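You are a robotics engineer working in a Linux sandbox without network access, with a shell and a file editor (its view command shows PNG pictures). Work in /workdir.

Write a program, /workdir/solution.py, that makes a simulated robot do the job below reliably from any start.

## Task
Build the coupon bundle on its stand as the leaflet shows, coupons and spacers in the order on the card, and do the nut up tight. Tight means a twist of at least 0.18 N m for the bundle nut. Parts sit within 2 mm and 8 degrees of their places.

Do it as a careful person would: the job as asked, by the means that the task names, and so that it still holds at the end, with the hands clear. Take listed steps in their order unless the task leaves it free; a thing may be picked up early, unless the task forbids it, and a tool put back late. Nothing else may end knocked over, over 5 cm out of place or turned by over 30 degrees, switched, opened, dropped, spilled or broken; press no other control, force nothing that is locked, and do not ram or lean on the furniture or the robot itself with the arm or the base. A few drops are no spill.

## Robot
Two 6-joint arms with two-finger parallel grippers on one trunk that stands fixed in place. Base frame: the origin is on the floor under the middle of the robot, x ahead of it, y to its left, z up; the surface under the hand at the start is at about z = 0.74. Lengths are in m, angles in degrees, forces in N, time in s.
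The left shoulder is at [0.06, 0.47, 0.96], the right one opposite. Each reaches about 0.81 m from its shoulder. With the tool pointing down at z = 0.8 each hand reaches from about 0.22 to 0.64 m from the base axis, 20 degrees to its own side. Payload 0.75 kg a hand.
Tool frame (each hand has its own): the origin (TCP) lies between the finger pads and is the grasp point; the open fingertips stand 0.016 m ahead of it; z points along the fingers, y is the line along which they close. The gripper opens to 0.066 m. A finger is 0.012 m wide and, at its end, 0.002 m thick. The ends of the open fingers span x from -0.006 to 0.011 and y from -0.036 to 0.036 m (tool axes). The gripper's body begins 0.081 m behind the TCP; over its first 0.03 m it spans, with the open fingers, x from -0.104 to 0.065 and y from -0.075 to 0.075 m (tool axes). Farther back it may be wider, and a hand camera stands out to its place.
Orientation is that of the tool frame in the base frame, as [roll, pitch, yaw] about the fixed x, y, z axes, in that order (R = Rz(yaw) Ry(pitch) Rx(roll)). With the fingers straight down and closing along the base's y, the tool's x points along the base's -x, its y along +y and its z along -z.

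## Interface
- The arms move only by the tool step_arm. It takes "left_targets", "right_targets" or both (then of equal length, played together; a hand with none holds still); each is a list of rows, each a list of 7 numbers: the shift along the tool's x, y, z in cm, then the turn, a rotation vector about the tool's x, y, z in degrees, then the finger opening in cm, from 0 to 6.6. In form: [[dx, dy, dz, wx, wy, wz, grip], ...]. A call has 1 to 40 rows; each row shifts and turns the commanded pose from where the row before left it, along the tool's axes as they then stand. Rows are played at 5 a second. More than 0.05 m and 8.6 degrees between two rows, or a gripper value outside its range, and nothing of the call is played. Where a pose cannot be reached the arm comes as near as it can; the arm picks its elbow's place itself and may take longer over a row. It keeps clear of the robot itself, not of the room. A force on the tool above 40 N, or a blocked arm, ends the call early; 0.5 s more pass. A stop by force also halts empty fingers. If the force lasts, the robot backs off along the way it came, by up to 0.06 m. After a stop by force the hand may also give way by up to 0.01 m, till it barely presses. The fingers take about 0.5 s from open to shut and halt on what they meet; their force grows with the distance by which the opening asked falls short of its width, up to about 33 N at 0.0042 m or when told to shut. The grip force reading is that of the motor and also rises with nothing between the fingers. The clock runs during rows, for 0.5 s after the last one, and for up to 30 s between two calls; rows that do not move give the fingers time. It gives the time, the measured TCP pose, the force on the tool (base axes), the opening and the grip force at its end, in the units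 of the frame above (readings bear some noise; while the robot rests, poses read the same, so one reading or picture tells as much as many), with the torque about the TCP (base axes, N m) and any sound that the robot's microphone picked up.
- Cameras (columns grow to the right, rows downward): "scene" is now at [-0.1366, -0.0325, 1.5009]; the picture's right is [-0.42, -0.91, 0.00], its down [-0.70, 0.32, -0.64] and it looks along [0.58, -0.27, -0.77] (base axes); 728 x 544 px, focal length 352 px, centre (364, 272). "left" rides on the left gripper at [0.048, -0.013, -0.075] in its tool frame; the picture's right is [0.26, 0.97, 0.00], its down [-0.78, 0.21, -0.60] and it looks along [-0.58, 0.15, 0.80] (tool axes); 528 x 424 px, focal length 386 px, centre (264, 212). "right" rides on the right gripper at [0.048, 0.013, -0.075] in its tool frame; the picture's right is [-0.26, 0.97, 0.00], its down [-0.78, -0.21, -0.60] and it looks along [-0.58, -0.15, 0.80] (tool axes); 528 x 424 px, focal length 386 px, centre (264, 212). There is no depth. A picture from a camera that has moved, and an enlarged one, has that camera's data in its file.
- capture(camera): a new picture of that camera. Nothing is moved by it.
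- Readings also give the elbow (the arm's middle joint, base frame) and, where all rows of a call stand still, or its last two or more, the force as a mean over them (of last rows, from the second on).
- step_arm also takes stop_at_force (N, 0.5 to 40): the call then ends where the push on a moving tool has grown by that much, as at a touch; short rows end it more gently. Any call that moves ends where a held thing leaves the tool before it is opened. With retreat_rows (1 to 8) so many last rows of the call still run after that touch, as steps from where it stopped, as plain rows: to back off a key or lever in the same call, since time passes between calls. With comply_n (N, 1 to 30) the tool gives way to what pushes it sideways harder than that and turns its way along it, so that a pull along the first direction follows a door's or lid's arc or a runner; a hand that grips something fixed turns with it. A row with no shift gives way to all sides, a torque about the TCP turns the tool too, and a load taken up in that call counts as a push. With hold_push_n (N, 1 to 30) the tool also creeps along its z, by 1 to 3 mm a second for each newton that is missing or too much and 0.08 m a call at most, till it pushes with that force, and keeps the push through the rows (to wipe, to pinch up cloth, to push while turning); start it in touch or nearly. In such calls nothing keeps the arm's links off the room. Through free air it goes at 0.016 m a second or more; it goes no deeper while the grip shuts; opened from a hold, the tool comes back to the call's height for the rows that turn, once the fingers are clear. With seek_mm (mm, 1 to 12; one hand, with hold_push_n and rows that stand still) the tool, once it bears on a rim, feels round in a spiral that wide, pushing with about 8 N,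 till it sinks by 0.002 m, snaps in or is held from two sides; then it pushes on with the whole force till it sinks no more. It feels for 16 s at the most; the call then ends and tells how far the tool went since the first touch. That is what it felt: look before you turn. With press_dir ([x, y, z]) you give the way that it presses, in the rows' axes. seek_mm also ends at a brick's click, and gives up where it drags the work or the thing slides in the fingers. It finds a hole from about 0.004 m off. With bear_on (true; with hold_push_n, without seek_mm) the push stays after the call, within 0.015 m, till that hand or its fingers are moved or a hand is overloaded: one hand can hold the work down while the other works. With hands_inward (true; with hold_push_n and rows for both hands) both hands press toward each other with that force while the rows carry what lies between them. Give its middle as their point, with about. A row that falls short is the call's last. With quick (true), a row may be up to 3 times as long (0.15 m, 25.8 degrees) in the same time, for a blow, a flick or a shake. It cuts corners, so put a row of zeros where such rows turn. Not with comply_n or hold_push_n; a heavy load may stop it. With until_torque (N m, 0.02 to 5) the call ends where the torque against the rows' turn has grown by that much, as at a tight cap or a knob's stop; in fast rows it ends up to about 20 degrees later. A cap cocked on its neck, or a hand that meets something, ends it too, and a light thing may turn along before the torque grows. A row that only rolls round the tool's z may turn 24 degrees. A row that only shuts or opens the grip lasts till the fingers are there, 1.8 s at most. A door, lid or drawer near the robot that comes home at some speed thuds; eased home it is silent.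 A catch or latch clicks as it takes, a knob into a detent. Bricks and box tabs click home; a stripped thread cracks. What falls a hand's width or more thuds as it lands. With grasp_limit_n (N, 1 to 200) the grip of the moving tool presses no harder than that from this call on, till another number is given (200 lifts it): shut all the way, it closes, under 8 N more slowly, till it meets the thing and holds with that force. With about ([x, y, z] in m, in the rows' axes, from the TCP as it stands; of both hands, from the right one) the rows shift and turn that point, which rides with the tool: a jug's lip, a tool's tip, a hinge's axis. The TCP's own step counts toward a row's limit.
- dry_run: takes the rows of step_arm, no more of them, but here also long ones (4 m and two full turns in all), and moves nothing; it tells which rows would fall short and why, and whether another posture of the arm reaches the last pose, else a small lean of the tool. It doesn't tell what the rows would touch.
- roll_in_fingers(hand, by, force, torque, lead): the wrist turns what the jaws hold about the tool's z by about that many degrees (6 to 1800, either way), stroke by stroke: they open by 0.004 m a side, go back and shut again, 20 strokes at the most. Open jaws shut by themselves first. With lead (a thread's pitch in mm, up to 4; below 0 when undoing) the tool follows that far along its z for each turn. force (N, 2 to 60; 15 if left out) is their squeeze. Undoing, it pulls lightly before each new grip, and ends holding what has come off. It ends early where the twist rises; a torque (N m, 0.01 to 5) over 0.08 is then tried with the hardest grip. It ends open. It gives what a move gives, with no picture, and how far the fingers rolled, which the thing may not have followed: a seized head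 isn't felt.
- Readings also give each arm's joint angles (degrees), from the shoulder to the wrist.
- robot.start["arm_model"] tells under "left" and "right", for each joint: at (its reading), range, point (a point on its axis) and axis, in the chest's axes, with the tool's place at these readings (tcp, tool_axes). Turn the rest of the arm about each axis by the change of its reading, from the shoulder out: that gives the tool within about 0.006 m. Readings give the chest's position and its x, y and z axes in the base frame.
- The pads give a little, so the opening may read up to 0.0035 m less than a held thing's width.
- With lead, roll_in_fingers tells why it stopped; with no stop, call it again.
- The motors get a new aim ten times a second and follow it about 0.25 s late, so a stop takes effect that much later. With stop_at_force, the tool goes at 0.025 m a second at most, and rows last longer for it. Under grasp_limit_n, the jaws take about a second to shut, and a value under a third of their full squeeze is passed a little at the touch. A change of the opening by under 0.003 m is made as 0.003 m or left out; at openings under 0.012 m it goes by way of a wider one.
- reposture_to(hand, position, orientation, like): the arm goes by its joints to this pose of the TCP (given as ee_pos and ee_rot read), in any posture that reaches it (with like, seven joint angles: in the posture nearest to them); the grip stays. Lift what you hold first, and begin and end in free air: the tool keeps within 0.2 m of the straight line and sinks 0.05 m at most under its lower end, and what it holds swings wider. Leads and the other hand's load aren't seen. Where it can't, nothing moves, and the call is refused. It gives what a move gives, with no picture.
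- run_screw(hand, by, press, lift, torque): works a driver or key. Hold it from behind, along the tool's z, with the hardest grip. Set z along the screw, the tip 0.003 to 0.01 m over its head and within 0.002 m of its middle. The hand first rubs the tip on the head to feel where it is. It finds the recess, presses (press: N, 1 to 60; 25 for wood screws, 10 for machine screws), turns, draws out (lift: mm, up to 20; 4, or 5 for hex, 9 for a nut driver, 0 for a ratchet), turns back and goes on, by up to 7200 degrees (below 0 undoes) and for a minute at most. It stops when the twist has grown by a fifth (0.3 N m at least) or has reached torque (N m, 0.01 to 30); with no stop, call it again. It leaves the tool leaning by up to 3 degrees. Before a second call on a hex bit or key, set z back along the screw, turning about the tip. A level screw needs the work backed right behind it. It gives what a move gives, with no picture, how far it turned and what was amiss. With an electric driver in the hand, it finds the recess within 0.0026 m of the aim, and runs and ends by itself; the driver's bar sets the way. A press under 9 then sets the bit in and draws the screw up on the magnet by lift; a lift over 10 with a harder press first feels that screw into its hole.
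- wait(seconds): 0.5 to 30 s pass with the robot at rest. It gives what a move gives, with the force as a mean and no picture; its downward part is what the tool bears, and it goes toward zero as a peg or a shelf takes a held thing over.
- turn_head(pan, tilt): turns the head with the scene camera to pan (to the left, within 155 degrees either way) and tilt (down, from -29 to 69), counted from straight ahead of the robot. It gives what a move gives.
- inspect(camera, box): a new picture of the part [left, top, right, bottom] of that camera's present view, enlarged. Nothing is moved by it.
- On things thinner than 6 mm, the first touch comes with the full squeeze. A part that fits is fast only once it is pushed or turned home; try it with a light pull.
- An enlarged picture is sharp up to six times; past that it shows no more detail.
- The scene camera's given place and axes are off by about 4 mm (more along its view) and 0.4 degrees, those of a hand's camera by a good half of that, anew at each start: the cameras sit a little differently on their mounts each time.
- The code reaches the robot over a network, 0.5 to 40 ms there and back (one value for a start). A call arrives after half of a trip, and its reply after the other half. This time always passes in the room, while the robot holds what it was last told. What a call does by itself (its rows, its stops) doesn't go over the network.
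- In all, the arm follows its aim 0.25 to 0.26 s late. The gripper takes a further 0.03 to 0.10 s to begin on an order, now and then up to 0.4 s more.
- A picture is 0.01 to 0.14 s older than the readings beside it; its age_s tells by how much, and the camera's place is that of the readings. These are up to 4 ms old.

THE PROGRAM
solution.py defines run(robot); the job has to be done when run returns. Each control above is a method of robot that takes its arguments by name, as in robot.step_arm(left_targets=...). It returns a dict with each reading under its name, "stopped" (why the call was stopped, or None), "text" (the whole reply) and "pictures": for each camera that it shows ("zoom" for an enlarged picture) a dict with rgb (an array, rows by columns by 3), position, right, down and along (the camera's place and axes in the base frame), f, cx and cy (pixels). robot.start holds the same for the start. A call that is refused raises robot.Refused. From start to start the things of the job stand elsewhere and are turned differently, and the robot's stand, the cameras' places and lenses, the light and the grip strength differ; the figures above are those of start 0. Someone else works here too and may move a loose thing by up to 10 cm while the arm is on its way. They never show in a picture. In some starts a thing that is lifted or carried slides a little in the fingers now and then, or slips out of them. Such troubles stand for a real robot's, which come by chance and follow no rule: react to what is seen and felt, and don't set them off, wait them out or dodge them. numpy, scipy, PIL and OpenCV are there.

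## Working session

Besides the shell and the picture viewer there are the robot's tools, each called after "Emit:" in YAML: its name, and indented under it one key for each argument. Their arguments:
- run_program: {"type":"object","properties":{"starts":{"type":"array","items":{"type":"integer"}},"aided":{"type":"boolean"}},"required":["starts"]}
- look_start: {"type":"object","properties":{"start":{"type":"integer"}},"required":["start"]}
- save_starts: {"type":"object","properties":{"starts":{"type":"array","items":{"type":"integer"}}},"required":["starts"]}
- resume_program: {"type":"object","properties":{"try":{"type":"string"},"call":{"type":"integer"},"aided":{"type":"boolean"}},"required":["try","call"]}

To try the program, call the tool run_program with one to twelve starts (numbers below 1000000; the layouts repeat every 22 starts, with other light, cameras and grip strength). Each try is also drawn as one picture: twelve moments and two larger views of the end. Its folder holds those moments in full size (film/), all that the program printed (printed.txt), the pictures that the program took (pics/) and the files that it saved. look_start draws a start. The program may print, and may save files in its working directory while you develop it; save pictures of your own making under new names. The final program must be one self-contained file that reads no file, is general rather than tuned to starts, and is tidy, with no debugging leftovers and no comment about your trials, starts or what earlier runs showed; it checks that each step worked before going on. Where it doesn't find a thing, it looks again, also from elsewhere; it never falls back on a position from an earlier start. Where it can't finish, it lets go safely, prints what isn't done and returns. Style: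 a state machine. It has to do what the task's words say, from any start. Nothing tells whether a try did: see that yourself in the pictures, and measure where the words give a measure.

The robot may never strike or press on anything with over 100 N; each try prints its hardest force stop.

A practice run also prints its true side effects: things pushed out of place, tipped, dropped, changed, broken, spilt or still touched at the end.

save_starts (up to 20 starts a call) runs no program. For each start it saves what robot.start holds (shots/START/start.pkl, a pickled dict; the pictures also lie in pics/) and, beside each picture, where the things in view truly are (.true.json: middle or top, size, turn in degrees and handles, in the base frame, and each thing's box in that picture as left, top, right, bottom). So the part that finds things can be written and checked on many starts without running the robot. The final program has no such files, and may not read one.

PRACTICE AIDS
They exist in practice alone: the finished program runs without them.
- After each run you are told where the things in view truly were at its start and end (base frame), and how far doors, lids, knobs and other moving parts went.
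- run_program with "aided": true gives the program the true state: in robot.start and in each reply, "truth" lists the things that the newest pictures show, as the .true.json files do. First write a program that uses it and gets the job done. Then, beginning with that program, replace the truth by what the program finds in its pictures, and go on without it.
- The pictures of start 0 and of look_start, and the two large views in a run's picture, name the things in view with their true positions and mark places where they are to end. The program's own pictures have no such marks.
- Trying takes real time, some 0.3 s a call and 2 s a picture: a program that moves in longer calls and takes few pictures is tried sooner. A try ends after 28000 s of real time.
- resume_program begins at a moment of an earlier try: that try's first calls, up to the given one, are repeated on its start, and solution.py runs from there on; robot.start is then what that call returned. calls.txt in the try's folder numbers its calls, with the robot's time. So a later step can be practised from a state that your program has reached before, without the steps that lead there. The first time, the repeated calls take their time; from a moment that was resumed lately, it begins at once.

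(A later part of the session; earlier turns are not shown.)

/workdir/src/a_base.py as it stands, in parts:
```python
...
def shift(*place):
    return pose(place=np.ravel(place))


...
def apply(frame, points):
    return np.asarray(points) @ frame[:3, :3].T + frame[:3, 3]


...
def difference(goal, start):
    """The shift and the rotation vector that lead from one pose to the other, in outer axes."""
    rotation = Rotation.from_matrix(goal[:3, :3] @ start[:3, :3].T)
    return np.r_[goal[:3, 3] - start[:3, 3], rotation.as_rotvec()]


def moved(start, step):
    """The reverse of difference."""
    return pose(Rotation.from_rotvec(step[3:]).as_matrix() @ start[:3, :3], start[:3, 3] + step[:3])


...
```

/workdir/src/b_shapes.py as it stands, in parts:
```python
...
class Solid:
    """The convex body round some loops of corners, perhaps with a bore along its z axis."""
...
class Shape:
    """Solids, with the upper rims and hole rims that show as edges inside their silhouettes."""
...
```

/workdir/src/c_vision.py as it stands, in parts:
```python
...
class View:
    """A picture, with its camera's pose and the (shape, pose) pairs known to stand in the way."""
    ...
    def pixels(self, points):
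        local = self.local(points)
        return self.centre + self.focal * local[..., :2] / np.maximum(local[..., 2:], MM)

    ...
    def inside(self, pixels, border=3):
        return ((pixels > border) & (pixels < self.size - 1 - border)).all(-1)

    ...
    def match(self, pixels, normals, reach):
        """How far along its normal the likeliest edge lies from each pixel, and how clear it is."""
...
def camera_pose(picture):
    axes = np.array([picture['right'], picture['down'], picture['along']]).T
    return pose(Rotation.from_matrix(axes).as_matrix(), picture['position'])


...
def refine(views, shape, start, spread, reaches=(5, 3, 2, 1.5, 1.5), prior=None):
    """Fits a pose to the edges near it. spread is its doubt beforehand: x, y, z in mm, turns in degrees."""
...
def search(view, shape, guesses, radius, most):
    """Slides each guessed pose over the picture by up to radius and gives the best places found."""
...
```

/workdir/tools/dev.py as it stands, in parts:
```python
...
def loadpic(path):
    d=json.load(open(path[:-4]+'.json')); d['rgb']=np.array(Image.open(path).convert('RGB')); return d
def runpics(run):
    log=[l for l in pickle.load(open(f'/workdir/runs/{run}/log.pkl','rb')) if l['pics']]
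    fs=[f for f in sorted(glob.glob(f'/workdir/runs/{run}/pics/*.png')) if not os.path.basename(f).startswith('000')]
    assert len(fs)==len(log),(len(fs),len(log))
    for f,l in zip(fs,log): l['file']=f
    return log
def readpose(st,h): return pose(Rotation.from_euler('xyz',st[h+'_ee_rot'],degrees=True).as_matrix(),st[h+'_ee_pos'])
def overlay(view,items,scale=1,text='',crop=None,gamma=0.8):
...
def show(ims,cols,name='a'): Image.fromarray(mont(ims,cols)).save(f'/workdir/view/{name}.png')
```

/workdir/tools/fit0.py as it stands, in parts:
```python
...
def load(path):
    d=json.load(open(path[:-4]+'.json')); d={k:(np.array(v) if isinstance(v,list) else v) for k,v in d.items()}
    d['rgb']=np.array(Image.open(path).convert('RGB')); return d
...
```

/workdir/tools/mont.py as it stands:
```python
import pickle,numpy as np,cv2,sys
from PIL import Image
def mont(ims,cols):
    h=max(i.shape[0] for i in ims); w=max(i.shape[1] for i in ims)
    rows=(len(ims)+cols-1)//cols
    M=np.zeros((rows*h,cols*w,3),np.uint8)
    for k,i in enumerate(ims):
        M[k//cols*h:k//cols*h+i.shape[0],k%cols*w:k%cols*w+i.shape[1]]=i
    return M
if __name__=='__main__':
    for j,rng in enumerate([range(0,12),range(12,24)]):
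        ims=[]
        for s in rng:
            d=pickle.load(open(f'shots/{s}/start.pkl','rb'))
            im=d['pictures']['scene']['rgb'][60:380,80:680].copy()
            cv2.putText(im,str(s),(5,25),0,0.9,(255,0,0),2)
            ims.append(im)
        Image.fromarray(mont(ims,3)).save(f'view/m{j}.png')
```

```bash
cd /workdir; cat src/c_vision.py tools/dev.py tools/lib0.py
```

```text
# ---------------------------------------------------------------- fitting shapes to pictures

class View:
    """A picture, with its camera's pose and the (shape, pose) pairs known to stand in the way."""

    def __init__(self, picture, camera=None, blockers=()):
        if camera is None:
            camera = camera_pose(picture)
        self.camera, self.eye, self.blockers = camera, camera[:3, 3], list(blockers)
        self.focal, self.centre = picture['f'], np.array([picture['cx'], picture['cy']]) - 0.5
        self.rgb = np.asarray(picture['rgb'])
        self.size = np.array(self.rgb.shape[1::-1])
        self.image = cv2.GaussianBlur(np.log(self.rgb.astype(np.float32) + 12), (0, 0), 0.7)
        self.edge_maps = None

    def local(self, points):
        return (np.asarray(points) - self.eye) @ self.camera[:3, :3]

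    def pixels(self, points):
        local = self.local(points)
        return self.centre + self.focal * local[..., :2] / np.maximum(local[..., 2:], MM)

    def at_height(self, pixels, z):
        flat = (np.asarray(pixels) - self.centre) / self.focal
        rays = flat @ self.camera[:3, :2].T + self.camera[:3, 2]
        return self.eye + rays * (z - self.eye[2]) / rays[..., 2:]

    def scale(self, point):
        """Pixels per metre at a point."""
        return self.focal / max(self.local(point)[2], MM)

    def inside(self, pixels, border=3):
        return ((pixels > border) & (pixels < self.size - 1 - border)).all(-1)

    def free(self, points):
        free = np.ones(len(points), bool)
        for shape, frame in self.blockers:
            back = inv(frame)
            free &= ~shape.hides(apply(back, points), apply(back, self.eye), 0.5 * MM)
        return free

    def sample(self, pixels):
        grid = pixels.reshape(len(pixels), -1, 2).astype(np.float32)
        values = cv2.remap(self.image, grid, None, cv2.INTER_LINEAR, borderMode=cv2.BORDER_REPLICATE)
        return values.reshape(*pixels.shape[:-1], 3)

    def edges(self, shape, frame):
        """The shape's visible edge points in space and in the picture, with their normals there."""
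        points, directions = shape.edges(apply(inv(frame), self.eye))
        points = apply(frame, points)
        pixels = self.pixels(points)
        tangents = self.pixels(points + 0.1 * MM * directions @ frame[:3, :3].T) - pixels
        normals = tangents[:, ::-1] * [-1, 1] / (norm(tangents, axis=1)[:, None] + 1e-9)
        seen = self.inside(pixels) & self.free(points)
        return points[seen], pixels[seen], normals[seen]

    def match(self, pixels, normals, reach):
        """How far along its normal the likeliest edge lies from each pixel, and how clear it is."""
        steps = np.arange(-reach - 1, reach + 1.01, 0.5)
        tangents = normals[:, ::-1] * [-1, 1]
        across = pixels[:, None] + steps[:, None] * normals[:, None]
        profile = np.mean([self.sample(across + k * tangents[:, None]) for k in (-2, -1, 0, 1, 2)], axis=0)
        slope, steps = norm(profile[:, 2:] - profile[:, :-2], axis=2), steps[2:-2]
        before, here, after = slope[:, :-2], slope[:, 1:-1], slope[:, 2:]
        merit = ((here >= after) & (here > before)) * here / (here + 0.06) * np.exp(-0.5 * (steps / reach) ** 2)
        rows, best = np.arange(len(pixels)), merit.argmax(1)
        before, here, after = before[rows, best], here[rows, best], after[rows, best]
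        offsets = steps[best] + 0.25 * (before - after) / np.minimum(before - 2 * here + after, -1e-6)
        return offsets.clip(-reach - 1, reach + 1), (merit.max(1) > 0) * here ** 2 / (here ** 2 + 0.04 ** 2)

    def edge_map(self, sector):
        """How clearly an edge of one of 12 directions passes near each pixel, at half size."""
        if self.edge_maps is None:
            dx, dy = (cv2.Sobel(self.image, -1, k, 1 - k, scale=1 / 8) for k in (1, 0))
            slopes = [norm(dx * np.cos(a) + dy * np.sin(a), axis=2) for a in np.arange(12) * np.pi / 12]
            self.edge_maps = []
            for k in range(12):
                clear = np.maximum(slopes[k] - 2 * slopes[k - 6], 0) / (slopes[k] + 0.025)
                spread = cv2.dilate(clear.astype(np.float32), np.ones((3, 3)))
                self.edge_maps.append(cv2.GaussianBlur(spread, (0, 0), 0.8)[::2, ::2])
        return self.edge_maps[sector]


def camera_pose(picture):
    axes = np.array([picture['right'], picture['down'], picture['along']]).T
    return pose(Rotation.from_matrix(axes).as_matrix(), picture['position'])


class Fit:
    """A shape's pose, the share of its edges that the pictures bear out, and the pose's covariance."""

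    def __init__(self, frame, score=0.0, count=0, covariance=None):
        self.pose, self.score, self.count, self.covariance = frame, score, count, covariance


def refine(views, shape, start, spread, reaches=(5, 3, 2, 1.5, 1.5), prior=None):
    """Fits a pose to the edges near it. spread is its doubt beforehand: x, y, z in mm, turns in degrees."""
    stiffness = np.diag(1 / (np.array(spread) * np.repeat([MM, np.pi / 180], 3)) ** 2)
    prior, frame = start if prior is None else prior, start
    for reach in reaches:
        slopes, offsets, clearness = [], [], []
        for view in views:
            points, pixels, normals = view.edges(shape, frame)
            if len(points) < 8:
                continue
            offset, clear = view.match(pixels, normals, reach)
            local = view.local(points)
            slope = np.c_[normals, -(normals * local[:, :2]).sum(1) / local[:, 2]] * view.focal / local[:, 2:]
            slope = slope @ view.camera[:3, :3].T
            slopes.append(np.c_[slope, np.cross(points - frame[:3, 3], slope)])
            offsets.append(offset)
            clearness.append(clear)
        if not slopes:
            return Fit(frame)
        slopes, offsets, clearness = np.vstack(slopes), np.concatenate(offsets), np.concatenate(clearness)
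        step = np.zeros(6)
        for width in (reach, reach / 2, reach / 3, reach / 3):
            weights = clearness / (1 + ((offsets - slopes @ step) / width) ** 2) ** 2 / max(1.0, reach / 2) ** 2
            covariance = inv(slopes.T @ (slopes * weights[:, None]) + stiffness)
            step = covariance @ (slopes.T @ (weights * offsets) + stiffness @ difference(prior, frame))
        frame = moved(frame, step)
    score = np.mean(clearness * np.exp(-0.5 * ((offsets - slopes @ step) / 0.6) ** 2))
    return Fit(frame, score, len(offsets), covariance)


def polish(views, shape, fit, spread, prior=None):
    """Tries the fit again from both sides of the direction in which it is least sure."""
    units = np.repeat([1, shape.radius], 3)
    weak = np.linalg.eigh(fit.covariance * np.outer(units, units))[1][:, -1] / units
    points = views[0].edges(shape, fit.pose)[0]
    nudged = apply(moved(fit.pose, 1e-4 * weak) @ inv(fit.pose), points)
    weak *= 1e-4 / norm(views[0].pixels(nudged) - views[0].pixels(points), axis=1).max()
    prior = fit.pose if prior is None else prior
    tries = [refine(views, shape, moved(fit.pose, k * weak), spread, (3, 2, 1.5, 1.5), prior) for k in (-12, -8, -4, 4, 8, 12)]
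    return max([fit] + tries, key=lambda entry: entry.score)


def search(view, shape, guesses, radius, most):
    """Slides each guessed pose over the picture by up to radius and gives the best places found."""
    found = []
    for guess in guesses:
        blockers, view.blockers = view.blockers, []
        _, pixels, normals = view.edges(shape, guess)
        view.blockers = blockers
        if len(pixels) < 8:
            continue
        reach = int(radius * view.scale(guess[:3, 3]) / 2) + 1
        sectors = np.round(np.arctan2(normals[:, 1], normals[:, 0]) * 12 / np.pi).astype(int) % 12
        total = np.zeros((2 * reach + 1, 2 * reach + 1), np.float32)
        for (u, v), sector in zip(np.round(pixels / 2).astype(int), sectors):
            left, top = max(reach - u, 0), max(reach - v, 0)
            patch = view.edge_map(sector)[v - reach + top:v + reach + 1, u - reach + left:u + reach + 1]
            total[top:top + len(patch), left:left + patch.shape[1]] += patch
        rows, columns = np.nonzero(total == cv2.dilate(total, np.ones((7, 7))))
        for k in np.argsort(-total[rows, columns])[:most]:
            place = view.at_height(view.pixels(guess[:3, 3]) + 2 * (np.array([columns[k], rows[k]]) - reach), guess[2, 3])
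            found.append((total[rows[k], columns[k]] / len(pixels), pose(guess[:3, :3], place)))
    return [frame for _, frame in sorted(found, key=lambda entry: -entry[0])[:most]]

import sys,glob,pickle,json,time,os
sys.path.insert(0,'/workdir/tools')
for f in sorted(glob.glob('/workdir/src/[a-y]_*.py')): exec(compile(open(f).read(),f,'exec'))
from mont import mont
from PIL import Image
np.set_printoptions(suppress=True,linewidth=200,precision=3)
def loadpic(path):
    d=json.load(open(path[:-4]+'.json')); d['rgb']=np.array(Image.open(path).convert('RGB')); return d
def runpics(run):
    log=[l for l in pickle.load(open(f'/workdir/runs/{run}/log.pkl','rb')) if l['pics']]
    fs=[f for f in sorted(glob.glob(f'/workdir/runs/{run}/pics/*.png')) if not os.path.basename(f).startswith('000')]
    assert len(fs)==len(log),(len(fs),len(log))
    for f,l in zip(fs,log): l['file']=f
    return log
def readpose(st,h): return pose(Rotation.from_euler('xyz',st[h+'_ee_rot'],degrees=True).as_matrix(),st[h+'_ee_pos'])
def overlay(view,items,scale=1,text='',crop=None,gamma=0.8):
    im=(255*(view.rgb/255.)**gamma).astype(np.uint8)
    im=cv2.resize(im,None,fx=scale,fy=scale,interpolation=cv2.INTER_CUBIC if scale>=1 else cv2.INTER_AREA).copy()
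    for shape,fr in items:
        P,U,N=view.edges(shape,fr)
        if len(U)==0: continue
        o,c=view.match(U,N,1.5)
        for u,k in zip(U,c*(abs(o)<0.8)):
            cv2.circle(im,tuple(np.round(((u+0.5)*scale-0.5)*16).astype(int)),12,(0,255,0) if k>0.5 else (255,0,0),-1,cv2.LINE_AA,4)
    if crop is not None:
        u,v,r=[int(c*scale) for c in crop]; im=cv2.copyMakeBorder(im,r,r,r,r,cv2.BORDER_CONSTANT)[max(v,0):max(v,0)+2*r,max(u,0):max(u,0)+2*r].copy()
    for i,t in enumerate(text.split('\n')): cv2.putText(im,t,(3,12+13*i),0,0.42,(255,255,0))
    return im
def show(ims,cols,name='a'): Image.fromarray(mont(ims,cols)).save(f'/workdir/view/{name}.png')
import numpy as np, json, pickle, time
from scipy.spatial.transform import Rotation as Rot
def Rof(r): return Rot.from_euler('xyz',r,degrees=True).as_matrix()
def rv(v): return Rot.from_rotvec(np.radians(v)).as_matrix()
DOWN=Rof([180,0,180]); VERB=False
def rows_to(p0,R0,p1,R1,grip,step=0.04,ang=8):
    w=Rot.from_matrix(R0.T@R1).as_rotvec()
    n=int(max(1,np.ceil(np.linalg.norm(p1-p0)/step),np.ceil(np.degrees(np.linalg.norm(w))/ang)))
    out=[];R=R0
    for i in range(n):
        d=R.T@(p1-p0)/n*100
        out.append([*d,*np.degrees(w/n),grip]); R=R@Rot.from_rotvec(w/n).as_matrix()
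    return [[float(x) for x in r] for r in out]
def proj(pic,P):
    d=np.asarray(P)-pic['position']
    z=d@pic['along']
    return pic['cx']+pic['f']*(d@pic['right'])/z, pic['cy']+pic['f']*(d@pic['down'])/z
class B:
    def __init__(s,robot):
        s.r=robot; s.last=robot.start; s.log=[]; s.n=0
        s.cmd={h:(np.array(s.last[h+'_ee_pos']),Rof(s.last[h+'_ee_rot'])) for h in('left','right')}
        s.g={'left':6.6,'right':6.6}
    def call(s,name,tag='',**kw):
        r=getattr(s.r,name)(**kw); s.n+=1
        if 'left_ee_pos' in r: s.last=r
        s.log.append(dict(n=s.n,name=name,tag=tag,kw=kw,reply={k:v for k,v in r.items() if k!='pictures'},state={k:v for k,v in s.last.items() if k!='pictures'},pics={c:{k:v for k,v in p.items() if k!='rgb'} for c,p in r.get('pictures',{}).items()},cmd=dict(s.cmd)))
        return r
    def pose(s,h): return np.array(s.last[h+'_ee_pos']),Rof(s.last[h+'_ee_rot'])
    def move(s,h,p,R=None,g=None,step=0.04,ang=8,hold=0,**kw):
        p=np.array(p,float); R=s.cmd[h][1] if R is None else R
        if g is not None: s.g[h]=g
        rows=rows_to(*s.cmd[h],p,R,s.g[h],step,ang)+[[0,0,0,0,0,0,s.g[h]]]*hold
        s.cmd[h]=(p,R)
        r=s.call('step_arm',**{h+'_targets':rows},**kw)
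        q,Q=s.pose(h)
        if VERB: print(s.n,h,'t',r['time'],'cmd',np.round(p,4),'err mm',np.round((q-p)*1000,1),'deg',np.round(np.degrees(Rot.from_matrix(Q@R.T).as_rotvec()),1),'F',r[h+'_contact_force'],'w',r[h+'_gripper_width'],r[h+'_grasp_force'],r['stopped'] or '')
        return r
    def cap(s,c,tag=''): return s.call('capture',tag,camera=c)['pictures'][c]
    def zoom(s,c,box,tag=''): return s.call('inspect',tag,camera=c,box=[int(b) for b in box])['pictures']['zoom']
    def save(s): pickle.dump(s.log,open('log.pkl','wb'))
class Kin:
    def __init__(s,m,chest=(0,0,0.96)):
        k=[0,1,3,4,5,6]
        s.at=np.radians(np.array(m['at'])[k]); s.rng=np.radians(np.array(m['range'])[k])
        s.pt=np.array(m['point'])[k]+chest; a=np.array(m['axis'])[k]; s.ax=a/np.linalg.norm(a,axis=1)[:,None]
        s.tcp=np.array(m['tcp'])+chest
        U,_,V=np.linalg.svd(np.array(m['tool_axes']).T); s.R=U@V
    def fk(s,q):
        R=np.eye(3); t=np.zeros(3); A=[];P=[]
        for i in range(6):
            A.append(R@s.ax[i]); P.append(R@s.pt[i]+t)
            Q=Rot.from_rotvec(s.ax[i]*(q[i]-s.at[i])).as_matrix()
            t=t+R@(s.pt[i]-Q@s.pt[i]); R=R@Q
        p=R@s.tcp+t; A=np.array(A)
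        return p,R@s.R,np.vstack([np.cross(A,p-np.array(P)).T,A.T])
    def ik(s,p,R,q):
        q=np.array(q,float)
        for _ in range(30):
            p1,R1,J=s.fk(q); e=np.r_[p-p1,Rot.from_matrix(R@R1.T).as_rotvec()]
            if np.abs(e).max()<1e-7: break
            d=np.linalg.solve(J.T@J+1e-6*np.eye(6),J.T@e); q+=d*min(1,0.3/np.abs(d).max())
        return q
def qread(r,h): return np.radians(np.array(r[h+'_joint angles'])[[0,1,3,4,5,6]])
np.set_printoptions(suppress=True,linewidth=200,precision=3)
def eul(R): return [float(x) for x in Rot.from_matrix(R).as_euler('xyz',degrees=True)]
def repost(b,h,p,R):
    p=np.array(p,float)
    r=b.call('reposture_to',hand=h,position=p.tolist(),orientation=eul(R)); b.cmd[h]=(p,R)
    print('repost',r['time'],b.pose(h)[0]-p,r[h+'_joint angles'],r['stopped'])
def box_at(pic,P,half):
    u,v=proj(pic,P); H,W=pic['rgb'].shape[:2]; hw=half*W/H
    u=np.clip(u,hw,W-hw); v=np.clip(v,half,H-half)
    return [u-hw,v-half,u+hw,v+half]
def truebox(r,name,k=0):
    return [t for t in r['truth'] if t['name']==name and 'box' in t][k]['box']
SH={'left':np.array([0.06,0.47,0.96]),'right':np.array([0.06,-0.47,0.96])}
def solve(K,h,p,R):
    d=p-SH[h]; az=np.arctan2(d[1],d[0]); yaw=np.arctan2(R[0,1]*-1,R[1,1])
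    for s in(K.ax[0,2],):
        q=K.ik(p,R,[s*az,0.4,1.2,0,1.5,(-s*(yaw-az)+np.pi)%(2*np.pi)-np.pi]); q[5]=(q[5]+np.pi)%(2*np.pi)-np.pi
        p1,R1,_=K.fk(q)
        if np.linalg.norm(p1-p)<1e-4 and (q>K.rng[:,0]+0.1).all() and (q<K.rng[:,1]-0.1).all() and q[2]>0.3: return q
def jmove(b,K,h,q0,q1,hold=2,g=None):
    if g is not None: b.g[h]=g
    for n in range(2,41):
        P=[K.fk(q0+(q1-q0)*(t*t*(3-2*t)))[:2] for t in np.linspace(0,1,n+1)]
        rows=[[*(100*A.T@(c-a)),*Rot.from_matrix(A.T@C).as_rotvec(degrees=True),b.g[h]] for (a,A),(c,C) in zip(P,P[1:])]
        r=np.array(rows)
        if np.linalg.norm(r[:,:3],axis=1).max()<4 and np.linalg.norm(r[:,3:6],axis=1).max()<8.3: break
    b.cmd[h]=P[-1]
    rows=r.tolist()+[[0,0,0,0,0,0,b.g[h]]]*min(hold,40-n)
    return b.call('step_arm',**{h+'_targets':rows})
```

```bash
cd /workdir; cat tools/cal_finger.py tools/e8.py tools/e9.py tools/t_stand.py tools/t_err.py tools/truth.py tools/layouts.py; cat tools/e7.py
```

```text
import sys,pickle,glob; sys.path.insert(0,'/workdir/tools')
from fit0 import *; from mont import mont
def Rof(r): return Rot.from_euler('xyz',r,degrees=True).as_matrix()
def toolview(pic,st,h):
    v=View(pic); R=Rof(st[h+'_ee_rot']); p=np.array(st[h+'_ee_pos']); v.R=R.T@v.R; v.p=R.T@(v.p-p); v.w=st[h+'_gripper_width']; return v
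views=[];group=[];names=[]
for s in(5,11,24,29):
    log=[l for l in pickle.load(open(f'/workdir/runs/013_start{s}/log.pkl','rb')) if l['pics']]; fs=sorted(glob.glob(f'/workdir/runs/013_start{s}/pics/*.png'))[3:]
    for f,l in zip(fs,log):
        if l['tag']=='finger': views.append(toolview(load(f),l['state'],l['kw']['camera'])); group.append(len(names))
    names.append(s)
n0=len(views)
for s in range(0,22):
    st=pickle.load(open(f'/workdir/shots/{s}/start.pkl','rb'))
    for h in('left','right'):
        views.append(toolview({k:np.array(x) if isinstance(x,list) else x for k,x in st['pictures'][h].items()},st,h)); group.append(len(names)); names.append((s,h[0]))
g=dict(xa=4.6,xb=-4.6,yi=0.6,yo=2.0,dx=11,dy=15,cx=-14,cy=2.7,z=16,k=0.)
def model(g,w):
    E=[]
    for s in(-1,1):
        f=lambda x,y,z:np.array([x*1e-3,s*(y*1e-3+w/2+g['k']*(w-0.066)*0.01),z*1e-3])
        A,A2,B=f(g['xa'],g['yi'],g['z']),f(g['xa'],g['yo'],g['z']),f(g['xb'],g['yi'],g['z'])
        E+=[seg(A,B,12),seg(A,A2,3),seg(A2,f(g['dx'],g['dy'],-15),30),seg(B,f(g['cx'],g['cy'],-15),30)]
    return np.vstack([e[0] for e in E]),np.vstack([e[1] for e in E])
X=np.zeros((len(names),6)); X[:,2]=4
def rt(x): return Rot.from_rotvec(np.radians(x[3:])).as_matrix(),x[:3]*1e-3
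def cam(v,x,P): R,t=rt(x); return (P-v.p)@R.T+v.p+t
free=[]
for r in(16,12,8,5,3,2,1.5,1.5):
    obs=[]
    for v,k in zip(views,group):
        P,T=model(g,v.w); obs.append(observe(v,np.eye(3),0,cam(v,X[k],P),T,np.ones(len(P),bool),r))
    free=['xa','xb','yi','yo','dx','dy','cx','cy','k'] if r<=12 else []
    def res(x):
        gg={**g,**dict(zip(free,x))}; Y=x[len(free):].reshape(-1,6); M={w:model(gg,w)[0] for w in set(v.w for v in views)}
        return np.concatenate([((v.px(cam(v,Y[k],M[v.w]))-U)*N).sum(1)*w for v,k,(U,N,w) in zip(views,group,obs)]+[(Y/[5,5,9,.4,.4,.4]).ravel()*0.3])
    from scipy.sparse import lil_matrix
    S=lil_matrix((150*len(views)+X.size,len(free)+X.size))
    for i,k in enumerate(group): S[150*i:150*i+150,:len(free)]=1; S[150*i:150*i+150,len(free)+6*k:len(free)+6*k+6]=1
    for i in range(X.size): S[150*len(views)+i,len(free)+i]=1
    f=least_squares(res,np.r_[[g[k] for k in free],X.ravel()],loss='soft_l1',f_scale=max(0.3,r/6),jac_sparsity=S,max_nfev=15,x_scale='jac')
    g.update(zip(free,f.x)); X=f.x[len(free):].reshape(-1,6)
print(np.median(abs(f.fun)),{k:round(float(v),2) for k,v in g.items()})
print(X[:4].round(2)); 
for i,h in enumerate('lr'): print(h,'mean',X[4+i::2].mean(0),'std',X[4+i::2].std(0))
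ims=[draw(v,v.px(cam(v,X[k],model(g,v.w)[0])),o[2])[40:300] for v,k,o in zip(views,group,obs)]
Image.fromarray(mont(ims[:4]+ims[4:8:3]+ims[16:22],3)).save('/workdir/view/a.png')
def run(robot):
    b=B(robot); rng=np.random.default_rng(1)
    L=rows_to(*b.cmd['left'],np.array([0.24,0.5,1.05]),DOWN,6.6); R=rows_to(*b.cmd['right'],np.array([0.24,-0.5,1.05]),DOWN,6.6)
    n=max(len(L),len(R)); z=[0,0,0,0,0,0,6.6]
    b.call('step_arm',left_targets=L+[z]*(n-len(L)),right_targets=R+[z]*(n-len(R)))
    b.call('turn_head',pan=-5,tilt=43)
    T=b.call('capture',camera='scene')['truth']+robot.start['truth']
    S=np.array([t for t in T if t['name']=='coupon stand'][0]['centre'])
    h=min(SH,key=lambda k:np.linalg.norm(SH[k]-S)); K=Kin(robot.start['arm_model'][h])
    p=np.array([0.3,SH[h][1]*0.7,0.95]); repost(b,h,p,DOWN); q=solve(K,h,p,DOWN)
    for g in(6.6,5.1,2.6,1.5):
        b.move(h,p,DOWN,g=g,hold=6); b.cap(h,'finger')
    b.move(h,p,DOWN,g=6.6,hold=3)
    def view(P,yaw,lean,up,side=0):
        R=rv([0,0,yaw])@DOWN@rv([0,-lean,0]); cam=np.array([0.048,0,-0.075]); d=R@np.array([-0.48,0,0.88])
        e=P-d*(up-(R@(-cam))[2])/-d[2]; return e-R@cam+R[:,1]*side,R
    def go(p,R,q):
        q1=solve(K,h,p,R)
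        if q1 is None: return None
        if abs(q1[5]-q[5])>2.4: qm=(q+q1)/2; jmove(b,K,h,q,qm,0); q=qm
        jmove(b,K,h,q,q1,3); return q1
    az=np.degrees(np.arctan2(*(S-SH[h])[1::-1])); k=0
    for yaw,lean in[(0,0),(0,0),(0,15),(0,30),(40,15),(80,0),(130,0),(130,-15),(80,20),(40,0),(0,0),(-40,0),(-80,-15),(-130,0),(-80,20),(-40,30),(0,-15),(0,0),(10,0),(0,0)]:
        p,R=view(np.array([*S[:2],0.80]),az+yaw,lean,0.11+0.04*(k%2),rng.uniform(-.02,.02)); k+=1
        q1=go(p,R,q)
        if q1 is None: continue
        q=q1; b.cap(h,'stand')
    seen=[]
    for t in T:
        P=np.array(t['centre'])
        if t['name'] in('coupon stand','spacer board','ribbed board') or np.linalg.norm((P-SH[h])[:2])>0.7 or np.linalg.norm((P-S)[:2])<0.15 or any(np.linalg.norm(P-s)<0.06 for s in seen): continue
        seen.append(P); az=np.degrees(np.arctan2(*(P-SH[h])[1::-1]))
        for lean in(0,15,25):
            p,R=view(P,az+rng.uniform(-30,30),lean,0.07)
            if solve(K,h,p,R) is not None and solve(K,h,p+[0,0,0.11],R) is not None: break
        else: continue
        q=go(p+[0,0,0.11],R,q); q=go(p,R,q); r=b.cap(h,t['name']); b.zoom(h,box_at(r,P,110 if 'spacer' in t['name'] else 130),t['name'])
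        q=go(p+[0,0,0.11],R,q)
    pickle.dump((T,robot.start['arm_model']),open('truth.pkl','wb'))
    b.save()
def run(robot):
    b=B(robot); rng=np.random.default_rng(1)
    L=rows_to(*b.cmd['left'],np.array([0.24,0.5,1.05]),DOWN,6.6); R=rows_to(*b.cmd['right'],np.array([0.24,-0.5,1.05]),DOWN,6.6)
    n=max(len(L),len(R)); z=[0,0,0,0,0,0,6.6]
    b.call('step_arm',left_targets=L+[z]*(n-len(L)),right_targets=R+[z]*(n-len(R)))
    b.call('turn_head',pan=-5,tilt=43)
    T=b.call('capture',camera='scene')['truth']+robot.start['truth']
    S=np.array([t for t in T if t['name']=='coupon stand'][0]['centre'])
    h=min(SH,key=lambda k:np.linalg.norm(SH[k]-S)); K=Kin(robot.start['arm_model'][h])
    p=np.array([0.3,SH[h][1]*0.7,0.95]); repost(b,h,p,DOWN); q=solve(K,h,p,DOWN)
    def view(P,yaw,lean,up,side=0):
        R=rv([0,0,yaw])@DOWN@rv([0,-lean,0]); cam=np.array([0.048,0,-0.075]); d=R@np.array([-0.48,0,0.88])
        e=P-d*(up-(R@(-cam))[2])/-d[2]; return e-R@cam+R[:,1]*side,R
    def go(p,R,q):
        q1=solve(K,h,p,R)
        if q1 is None: return None
        if abs(q1[5]-q[5])>2.4: qm=(q+q1)/2; jmove(b,K,h,q,qm,0); q=qm
        jmove(b,K,h,q,q1,3); return q1
    az=np.degrees(np.arctan2(*(S-SH[h])[1::-1])); k=0
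    for yaw,lean in[(0,0),(0,0),(0,15),(0,30),(40,15),(80,0),(130,0),(130,-15),(80,20),(40,0),(0,0),(-40,0),(-80,-15),(-130,0),(-80,20),(-40,30),(0,-15),(0,0),(10,0),(0,0)]:
        p,R=view(np.array([*S[:2],0.80]),az+yaw,lean,0.10+0.02*(k%2),rng.uniform(-.02,.02)); k+=1
        q1=go(p,R,q)
        if q1 is None: continue
        q=q1; r=b.cap(h,'wide'); b.zoom(h,box_at(r,[*S[:2],0.808],112),'stand')
    p=np.array([0.3,0,0.93]); R=DOWN@rv([0,-15,0]); q=go(p,R,q)
    def jstep(q0,q1,n,tag):
        P=[K.fk(q0+(q1-q0)*t)[:2] for t in np.linspace(0,1,n+1)]
        rows=[[*(100*A.T@(c-a)),*Rot.from_matrix(A.T@C).as_rotvec(degrees=True),6.6] for (a,A),(c,C) in zip(P,P[1:])]
        b.cmd[h]=P[-1]; b.call('step_arm',tag,**{h+'_targets':np.array(rows).tolist()})
    for j,st,n in((0,0.1,10),(1,0.15,14),(3,0.1,9),(4,0.1,9)):
        for sg in [1]*n+[-1]*(2*n)+[1]*n:
            q1=q.copy(); q1[j]+=np.radians(sg*st); jstep(q,q1,1,'ramp%d'%j); q=q1
    pickle.dump((T,robot.start['arm_model']),open('truth.pkl','wb'))
    b.save()
exec(open('/workdir/tools/dev.py').read())
G0=dict(rx=20.27,ry=15.9,rr=2.5,rz=100.2,rt=102.1,sr=3.5,sz=100.2,tr=3.0,tz=114.4,top=116,a=85,b=56.6,ch=0.5,z0=0)
def mk(g):
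    def rod(x): return Solid(circle(g['rr'],16,x,g['ry']),circle(g['rr'],g['rz'],x,g['ry']),circle(0.7,g['rt'],x,g['ry']))
    a,b,c=g['a'],g['b'],g['ch']
    return Shape([Solid(rectangle(a,b,g['z0']),rectangle(a,b,16-c),rectangle(a-2*c,b-2*c,16)),Solid(circle(g['sr'],16),circle(g['sr'],g['sz'])),Solid(circle(g['tr'],99),circle(g['tr'],g['tz']),circle(2,g['top'])),rod(g['rx']),rod(-g['rx'])],2.0,rims=[rectangle(a,b,16-c)],holes=[circle(2,g['top'])])
STAND=mk(G0)
def finger(s,w): 
    c=np.array([(4.6,0,16),(4.6,1.5,16),(-4.6,0,16),(-4.6,1.5,16),(30,4,-45),(30,26,-45),(-20,4,-45),(-20,26,-45)],float)*MM; c[:,1]=s*(c[:,1]+w/2); return Solid(c)
out={};V=[]
for s in(5,11,24):
    T,model=pickle.load(open(f'/workdir/runs/014_start{s}/truth.pkl','rb')); t=[t for t in T if t['name']=='coupon stand'][0]
    S=upright(*t['centre'][:2],TABLE,t['yaw']); ims=[]; out[s]=[]
    for l in runpics(f'014_start{s}'):
        if l['tag']!='stand': continue
        h=l['kw']['camera']; tool=readpose(l['state'],h); t0=time.time()
        v=View(loadpic(l['file']),None,[(Shape([finger(1,.064),finger(-1,.064)],1),tool)])
        G=[S@shift(0,0,dz)@turn('z',a) for dz in(-.008,0,.008) for a in(-6,-2,2,6)]
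        F=[refine([v],STAND,g,[10,10,10,3,3,5],(14,10,7,5,3,2,1.5,1.5)) for g in search(v,STAND,G,0.03,4)]
        f=polish([v],STAND,max(F,key=lambda f:f.score),[10,10,10,3,3,5]); V.append((v,f))
        ims.append(overlay(v,[(STAND,f.pose)],0.7,f'{f.score:.2f}')); out[s].append(dict(h=h,state=l['state'],cam=v.camera,fit=f.pose,cov=f.covariance,score=f.score,S=S,model=model[h],cmd=l['cmd'][h]))
    print(s,np.round([o['score'] for o in out[s]],2))
pickle.dump(out,open('/workdir/view/standviews.pkl','wb'))
if len(sys.argv)>1:
  W=[(v,f) for v,f in V if f.score>0.55][::2]
  def sc(g):
    sh=mk(g); return np.mean([refine([v],sh,f.pose,[10,10,10,3,3,5],(2,1.5,1.5)).score for v,f in W])
  for k,st in dict(a=.3,b=.3,ch=.3,z0=.6,ry=.1,rr=.05,rz=.4,sr=.05,sz=.4,top=.4).items():
    print(k,G0[k],st,np.round([sc({**G0,k:G0[k]+i*st}) for i in(-3,-2,-1,0,1,2,3)],3))
exec(open('/workdir/tools/dev.py').read())
from lib0 import Kin,qread
from scipy.optimize import least_squares
out=pickle.load(open('/workdir/view/standviews.pkl','rb'))
for s,O in out.items():
    h=O[0]['h']; K=Kin(O[0]['model']); FK=lambda q:pose(*K.fk(q)[1::-1])
    prev=None
    for o in O:
        T=readpose(o['state'],h); o['q']=K.ik(T[:3,3],T[:3,:3],qread(o['state'],h)); o['qc']=K.ik(*o['cmd'],o['q']); o['rel']=inv(T)@o['fit']
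        o['dq']=o['q']-prev if prev is not None else np.zeros(6); prev=o['q']
    G=[o for o in O if o['score']>0.55]
    def res(x):
        S=moved(G[0]['S'],np.array([x[6],x[7],x[15],0,0,x[8]])); M=moved(np.eye(4),x[9:15]); r=[]
        for o in G:
            d=difference(FK(o['q']+x[:6])@M@o['rel']@shift(0,0,.06),S@shift(0,0,.06)); r.append(d*np.repeat([1000,57.3*3],3))
        return np.r_[np.ravel(r),x[6:8]/0.0004,x[8]/0.006,x[9:12]/0.003,x[12:15]/0.005,x[15]/0.0002]
    f=least_squares(res,np.zeros(16)); x=f.x; r=f.fun[:6*len(G)].reshape(-1,6)
    print(s,h,'offs',np.degrees(x[:6]),'mount',x[9:12]*1000,np.degrees(x[12:15]),'rms',r.std(0)/[1,1,1,3,3,3])
    S=moved(G[0]['S'],np.array([x[6],x[7],0,0,0,x[8]])); M=moved(np.eye(4),x[9:15])
    if s in(0,):
      for o in G:
        T=S@inv(M@o['rel']); qt=K.ik(T[:3,3],T[:3,:3],o['q'])
        print(np.degrees(o['q']).round(0),np.degrees(qt-o['q']).round(1),np.degrees(o['qc']-o['q']).round(1),np.sign(np.round(o['dq'],2)).astype(int))
import pickle,glob,numpy as np,os,sys
sys.path.insert(0,'/workdir/tools')
def truth(lay):
    things={}
    for f in glob.glob('/workdir/runs/01[24]_start*/log.pkl'):
        if int(f.split('start')[1].split('/')[0])%22!=lay: continue
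        for l in pickle.load(open(f,'rb')):
            for t in l['reply'].get('truth',[]): things[(t['name'],tuple(np.round(t['centre'],2)))]=t
    from layouts import layout
    for t in layout(lay):
        if not any(k[0]==t['name'] and np.linalg.norm(np.array(v['centre'])-t['centre'])<0.005 for k,v in things.items()): things[(t['name'],tuple(np.round(t['centre'],2)))]=t
    return list(things.values())
if __name__=='__main__':
  for lay in range(12):
    T=truth(lay); print(lay,len(T),[(t['name'][:6],t['centre'][:2],t['yaw'],t['tilt']) for t in T if t['name'] in('order card','leaflet','beaker','retained sample bottle')])
  print({t['name']:(t['size'],t['foot_top_z']) for t in T if t['name'] in('order card','leaflet','beaker','retained sample bottle')})
import json,numpy as np
def layout(s):
    things={}
    for ss in (s,s+22):
      for c in ['scene','left','right']:
        try: d=json.load(open(f'/workdir/shots/{ss}/pics/000_{c}.true.json'))
        except: continue
        for t in d['things']:
            things[(t['name'],tuple(t['centre']))]=t
    return list(things.values())
if __name__=='__main__':
  for s in range(22):
    T=layout(s)
    def dd(t): 
        p=np.array(t['centre'][:2]); return np.hypot(*(p-[0.06,0.47])),np.hypot(*(p-[0.06,-0.47]))
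    st=[t for t in T if t['name']=='coupon stand'][0]
    cp=[min(dd(t)) for t in T if t['name'].endswith('coupon') or t['name']=='end plate']
    cl=[dd(t)[0] for t in T if t['name'].endswith('coupon') or t['name']=='end plate']
    sp=[min(dd(t)) for t in T if t['name'].endswith('spacer')]
    nut=[np.round(dd(t),2) for t in T if t['name'].endswith('nut')]
    print(s,'stand L/R',np.round(dd(st),3),'yaw',st['yaw'],'coupon max',round(max(cp),3),'L',round(max(cl),3),'spacers',np.round(sorted(sp)[::-1],2),nut)
def mbox(pic,P,half):
    P=np.array(P,float); z=(P-pic['position'])@pic['along']; H,W=pic['rgb'].shape[:2]
    return box_at(pic,P,pic['f']*half/z*H/W)
def run(robot):
    b=B(robot)
    L=rows_to(*b.cmd['left'],np.array([0.24,0.5,1.05]),DOWN,6.6); R=rows_to(*b.cmd['right'],np.array([0.24,-0.5,1.05]),DOWN,6.6)
    n=max(len(L),len(R)); z=[0,0,0,0,0,0,6.6]
    b.call('step_arm',left_targets=L+[z]*(n-len(L)),right_targets=R+[z]*(n-len(R)))
    b.call('turn_head',pan=-5,tilt=43)
    pic=b.cap('scene','full')
    for x in (0.36,0.63):
        for y in (0.32,0.0,-0.3,-0.58):
            b.zoom('scene',mbox(pic,[x,y,0.75],0.21),'tile')
    for y in (0.3,-0.05,-0.4):
        b.zoom('scene',mbox(pic,[0.8,y,0.86],0.3),'back')
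    b.save()
```

View /workdir/start0/pics/000_scene.png

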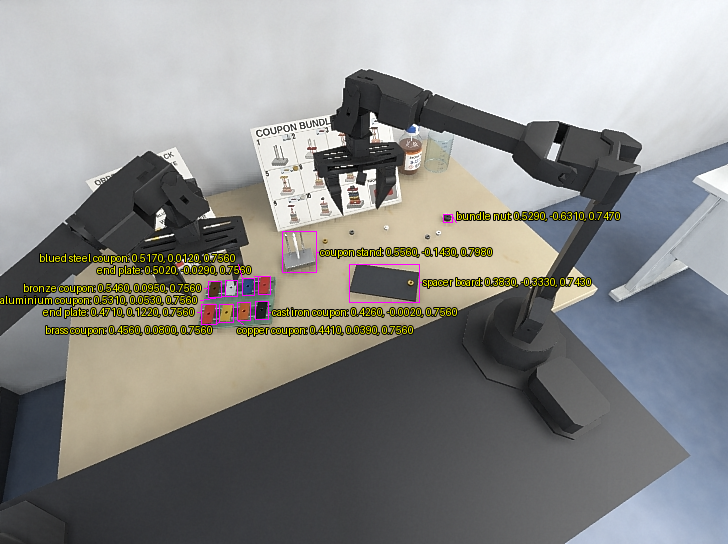

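```bash
cd /workdir; cat > /tmp/a.py <<'E'
exec(open('/workdir/tools/dev.py').read())
ims=[]
for s in(5,24):
    L=[l for l in runpics(f'013_start{s}') if l['tag']=='finger']
    for l in (L[0],L[2]):
        p=loadpic(l['file']); print(l['kw'],l['state'][l['kw']['camera']+'_gripper_width'])
        ims.append(cv2.resize((255*(p['rgb']/255.)**0.55).astype(np.uint8)[40:424],None,fx=1.4,fy=1.4,interpolation=cv2.INTER_CUBIC))
show(ims,2)
E
python3 /tmp/a.py
```

```text
{'camera': 'left'} 0.0659
{'camera': 'left'} 0.0261
{'camera': 'right'} 0.0661
{'camera': 'right'} 0.026
```

View /workdir/view/a.png

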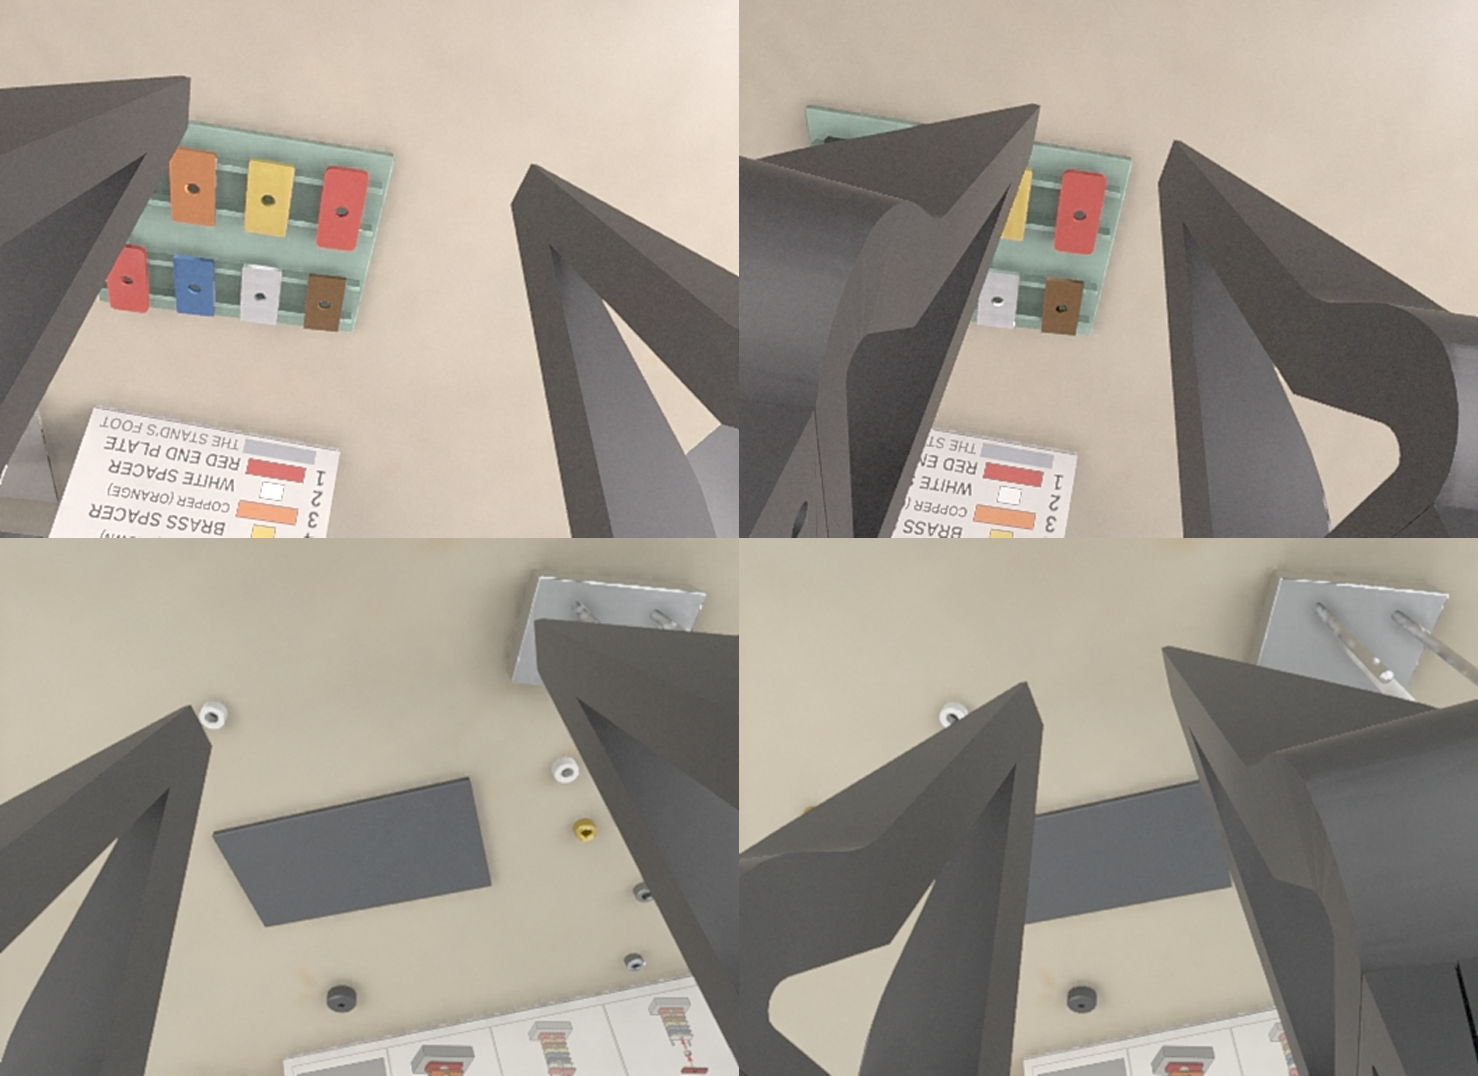

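```bash
cd /workdir; cat > tools/cal_finger.py <<'E'
exec(open('/workdir/tools/dev.py').read())
from scipy.optimize import least_squares
def toolview(pic,st,h):
    v=View(pic,inv(readpose(st,h))@camera_pose(pic)); v.w=st[h+'_gripper_width']; v.h=h; return v
g=dict(xa=4.6,xb=-4.6,yi=0.6,yo=2.0,dx=11.,dy=15.,cx=-14.,cy=2.7)
def mk(g,w):
    S=[]
    for s in(1,-1):
        c=np.array([(g['xa'],g['yi'],16),(g['xa'],g['yo'],16),(g['xb'],g['yi'],16),(g['xb'],g['yo'],16),(g['dx'],g['dy'],-15),(g['cx'],g['cy'],-15),(g['dx']-1,g['cy']+1,-15),(-8,g['dy']-6,-15)],float)*MM
        c[:,1]=s*(c[:,1]+w/2); S.append(Solid(c))
    sh=Shape(S,0.5); e=sh.edges
    def edges(eye):
        p,d=e(eye); k=p[:,2]>-0.0145; return p[k],d[k]
    sh.edges=edges; return sh
groups=[]
for s in(5,11,24,29):
    groups.append([toolview(loadpic(l['file']),l['state'],l['kw']['camera']) for l in runpics(f'013_start{s}') if l['tag']=='finger'])
for s in range(22):
    st=pickle.load(open(f'/workdir/shots/{s}/start.pkl','rb'))
    for h in('left','right'): groups.append([toolview(st['pictures'][h],st,h)])
SP=[6,6,8,.3,.3,.3]
def about(v,f): return f
F=[]
for G in groups:
    v=G[0]; sh=mk(g,v.w); ray=-v.eye/norm(v.eye)
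    c=[refine([v],sh,x,SP,(8,5,3,2,1.5)) for x in search(v,sh,[shift(ray*d*MM) for d in range(-9,12,3)],0.008,5)]
    F.append(max(c,key=lambda f:f.score))
print(np.round([f.score for f in F],2))
X=np.array([difference(f.pose,np.eye(4)) for f in F]); keys=list(g)
def model(g,w):
    P=[];T=[]
    for s in(-1,1):
        f=lambda x,y,z:np.array([x*1e-3,s*(y*1e-3+w/2),z*1e-3])
        A,A2,B=f(g['xa'],g['yi'],16),f(g['xa'],g['yo'],16),f(g['xb'],g['yi'],16)
        for a,b,n in((A,B,12),(A,A2,3),(A2,f(g['dx'],g['dy'],-15),30),(B,f(g['cx'],g['cy'],-15),30)):
            t=(np.arange(n)[:,None]+.5)/n; P.append(a+(b-a)*t); T.append(np.tile((b-a)/norm(b-a),(n,1)))
    return np.vstack(P),np.vstack(T)
views=[(v,k) for k,G in enumerate(groups) for v in G]
from scipy.sparse import lil_matrix
for r in(5,3,2,1.5):
    obs=[]
    for v,k in views:
        P,T=model(g,v.w); M=moved(np.eye(4),X[k]); U=v.pixels(apply(M,P)); t=v.pixels(apply(M,P+1e-4*T))-U; N=t[:,::-1]*[-1,1]/norm(t,axis=1)[:,None]
        o,c=v.match(U,N,r); obs.append((U+N*o[:,None],N,c*v.inside(U)))
    def res(x):
        gg=dict(zip(keys,x)); Y=x[len(keys):].reshape(-1,6)*1e-3; Ms={w:model(gg,w)[0] for w in set(v.w for v,_ in views)}
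        return np.concatenate([((v.pixels(apply(moved(np.eye(4),Y[k]),Ms[v.w]))-U)*N).sum(1)*w for (v,k),(U,N,w) in zip(views,obs)]+[(Y/[.004,.004,.004,.005,.005,.005]).ravel()*0.3])
    n=len(keys); S=lil_matrix((150*len(views)+X.size,n+X.size))
    for i,(v,k) in enumerate(views): S[150*i:150*i+150,:n]=1; S[150*i:150*i+150,n+6*k:n+6*k+6]=1
    for i in range(X.size): S[150*len(views)+i,n+i]=1
    f=least_squares(res,np.r_[[g[k] for k in keys],X.ravel()*1e3],loss='soft_l1',f_scale=0.3,jac_sparsity=S,max_nfev=25,x_scale='jac')
    g.update(zip(keys,f.x)); X=f.x[n:].reshape(-1,6)*1e-3
    print(np.median(abs(f.fun)),{k:round(float(v),2) for k,v in g.items()})
X=X*np.repeat([1000,57.3],3); print(X[:4].round(2))
for i,h in enumerate('lr'): print(h,'mean',X[4+i::2].mean(0),'std',X[4+i::2].std(0))
ims=[overlay(v,[(mk(g,v.w),moved(np.eye(4),X[k]/np.repeat([1000,57.3],3)))],1,gamma=0.6)[40:300] for v,k in views[:4]+views[8:12:3]+views[16:22]]
show(ims,3)
E
time python3 tools/cal_finger.py
```

```text
[0.81 0.79 0.81 0.82 0.81 0.81 0.81 0.74 0.75 0.77 0.7  0.82 0.79 0.82 0.82 0.8  0.8  0.76 0.8  0.8  0.83 0.78 0.81 0.81 0.72 0.8  0.81 0.79 0.82 0.79 0.81 0.79 0.81 0.81 0.83 0.82 0.81 0.8  0.8
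 0.79 0.75 0.8  0.8  0.8  0.78 0.8  0.79 0.79]
0.12115955315685867 {'xa': 5.57, 'xb': -4.33, 'yi': 0.04, 'yo': 1.7, 'dx': 11.82, 'dy': 15.34, 'cx': -15.46, 'cy': 3.1}
0.10372940053334764 {'xa': 7.14, 'xb': -2.78, 'yi': -0.06, 'yo': 1.61, 'dx': 13.26, 'dy': 15.59, 'cx': -14.07, 'cy': 3.11}
0.09942581456125309 {'xa': 7.48, 'xb': -2.43, 'yi': -0.07, 'yo': 1.61, 'dx': 13.61, 'dy': 15.55, 'cx': -13.68, 'cy': 3.08}
0.09605857949825714 {'xa': 7.63, 'xb': -2.28, 'yi': -0.08, 'yo': 1.6, 'dx': 13.77, 'dy': 15.47, 'cx': -13.44, 'cy': 3.02}
[[ 1.76 -4.37 -5.9   1.17 -0.79 -0.36]
 [-1.07  0.66 -4.34 -0.42 -0.06 -0.54]
 [-0.81 -1.34  1.41 -0.29 -0.13 -0.07]
 [ 0.85  1.03  0.1   0.15  0.    0.23]]
l mean [ 1.121  0.144 -1.043  0.192  0.036  0.208] std [1.794 1.121 2.389 0.145 0.154 0.144]
r mean [ 0.45  -0.193  0.141 -0.193 -0.033 -0.25 ] std [1.896 1.208 2.135 0.146 0.143 0.129]
real	0m16.182s
user	0m15.031s
sys	0m1.248s
```

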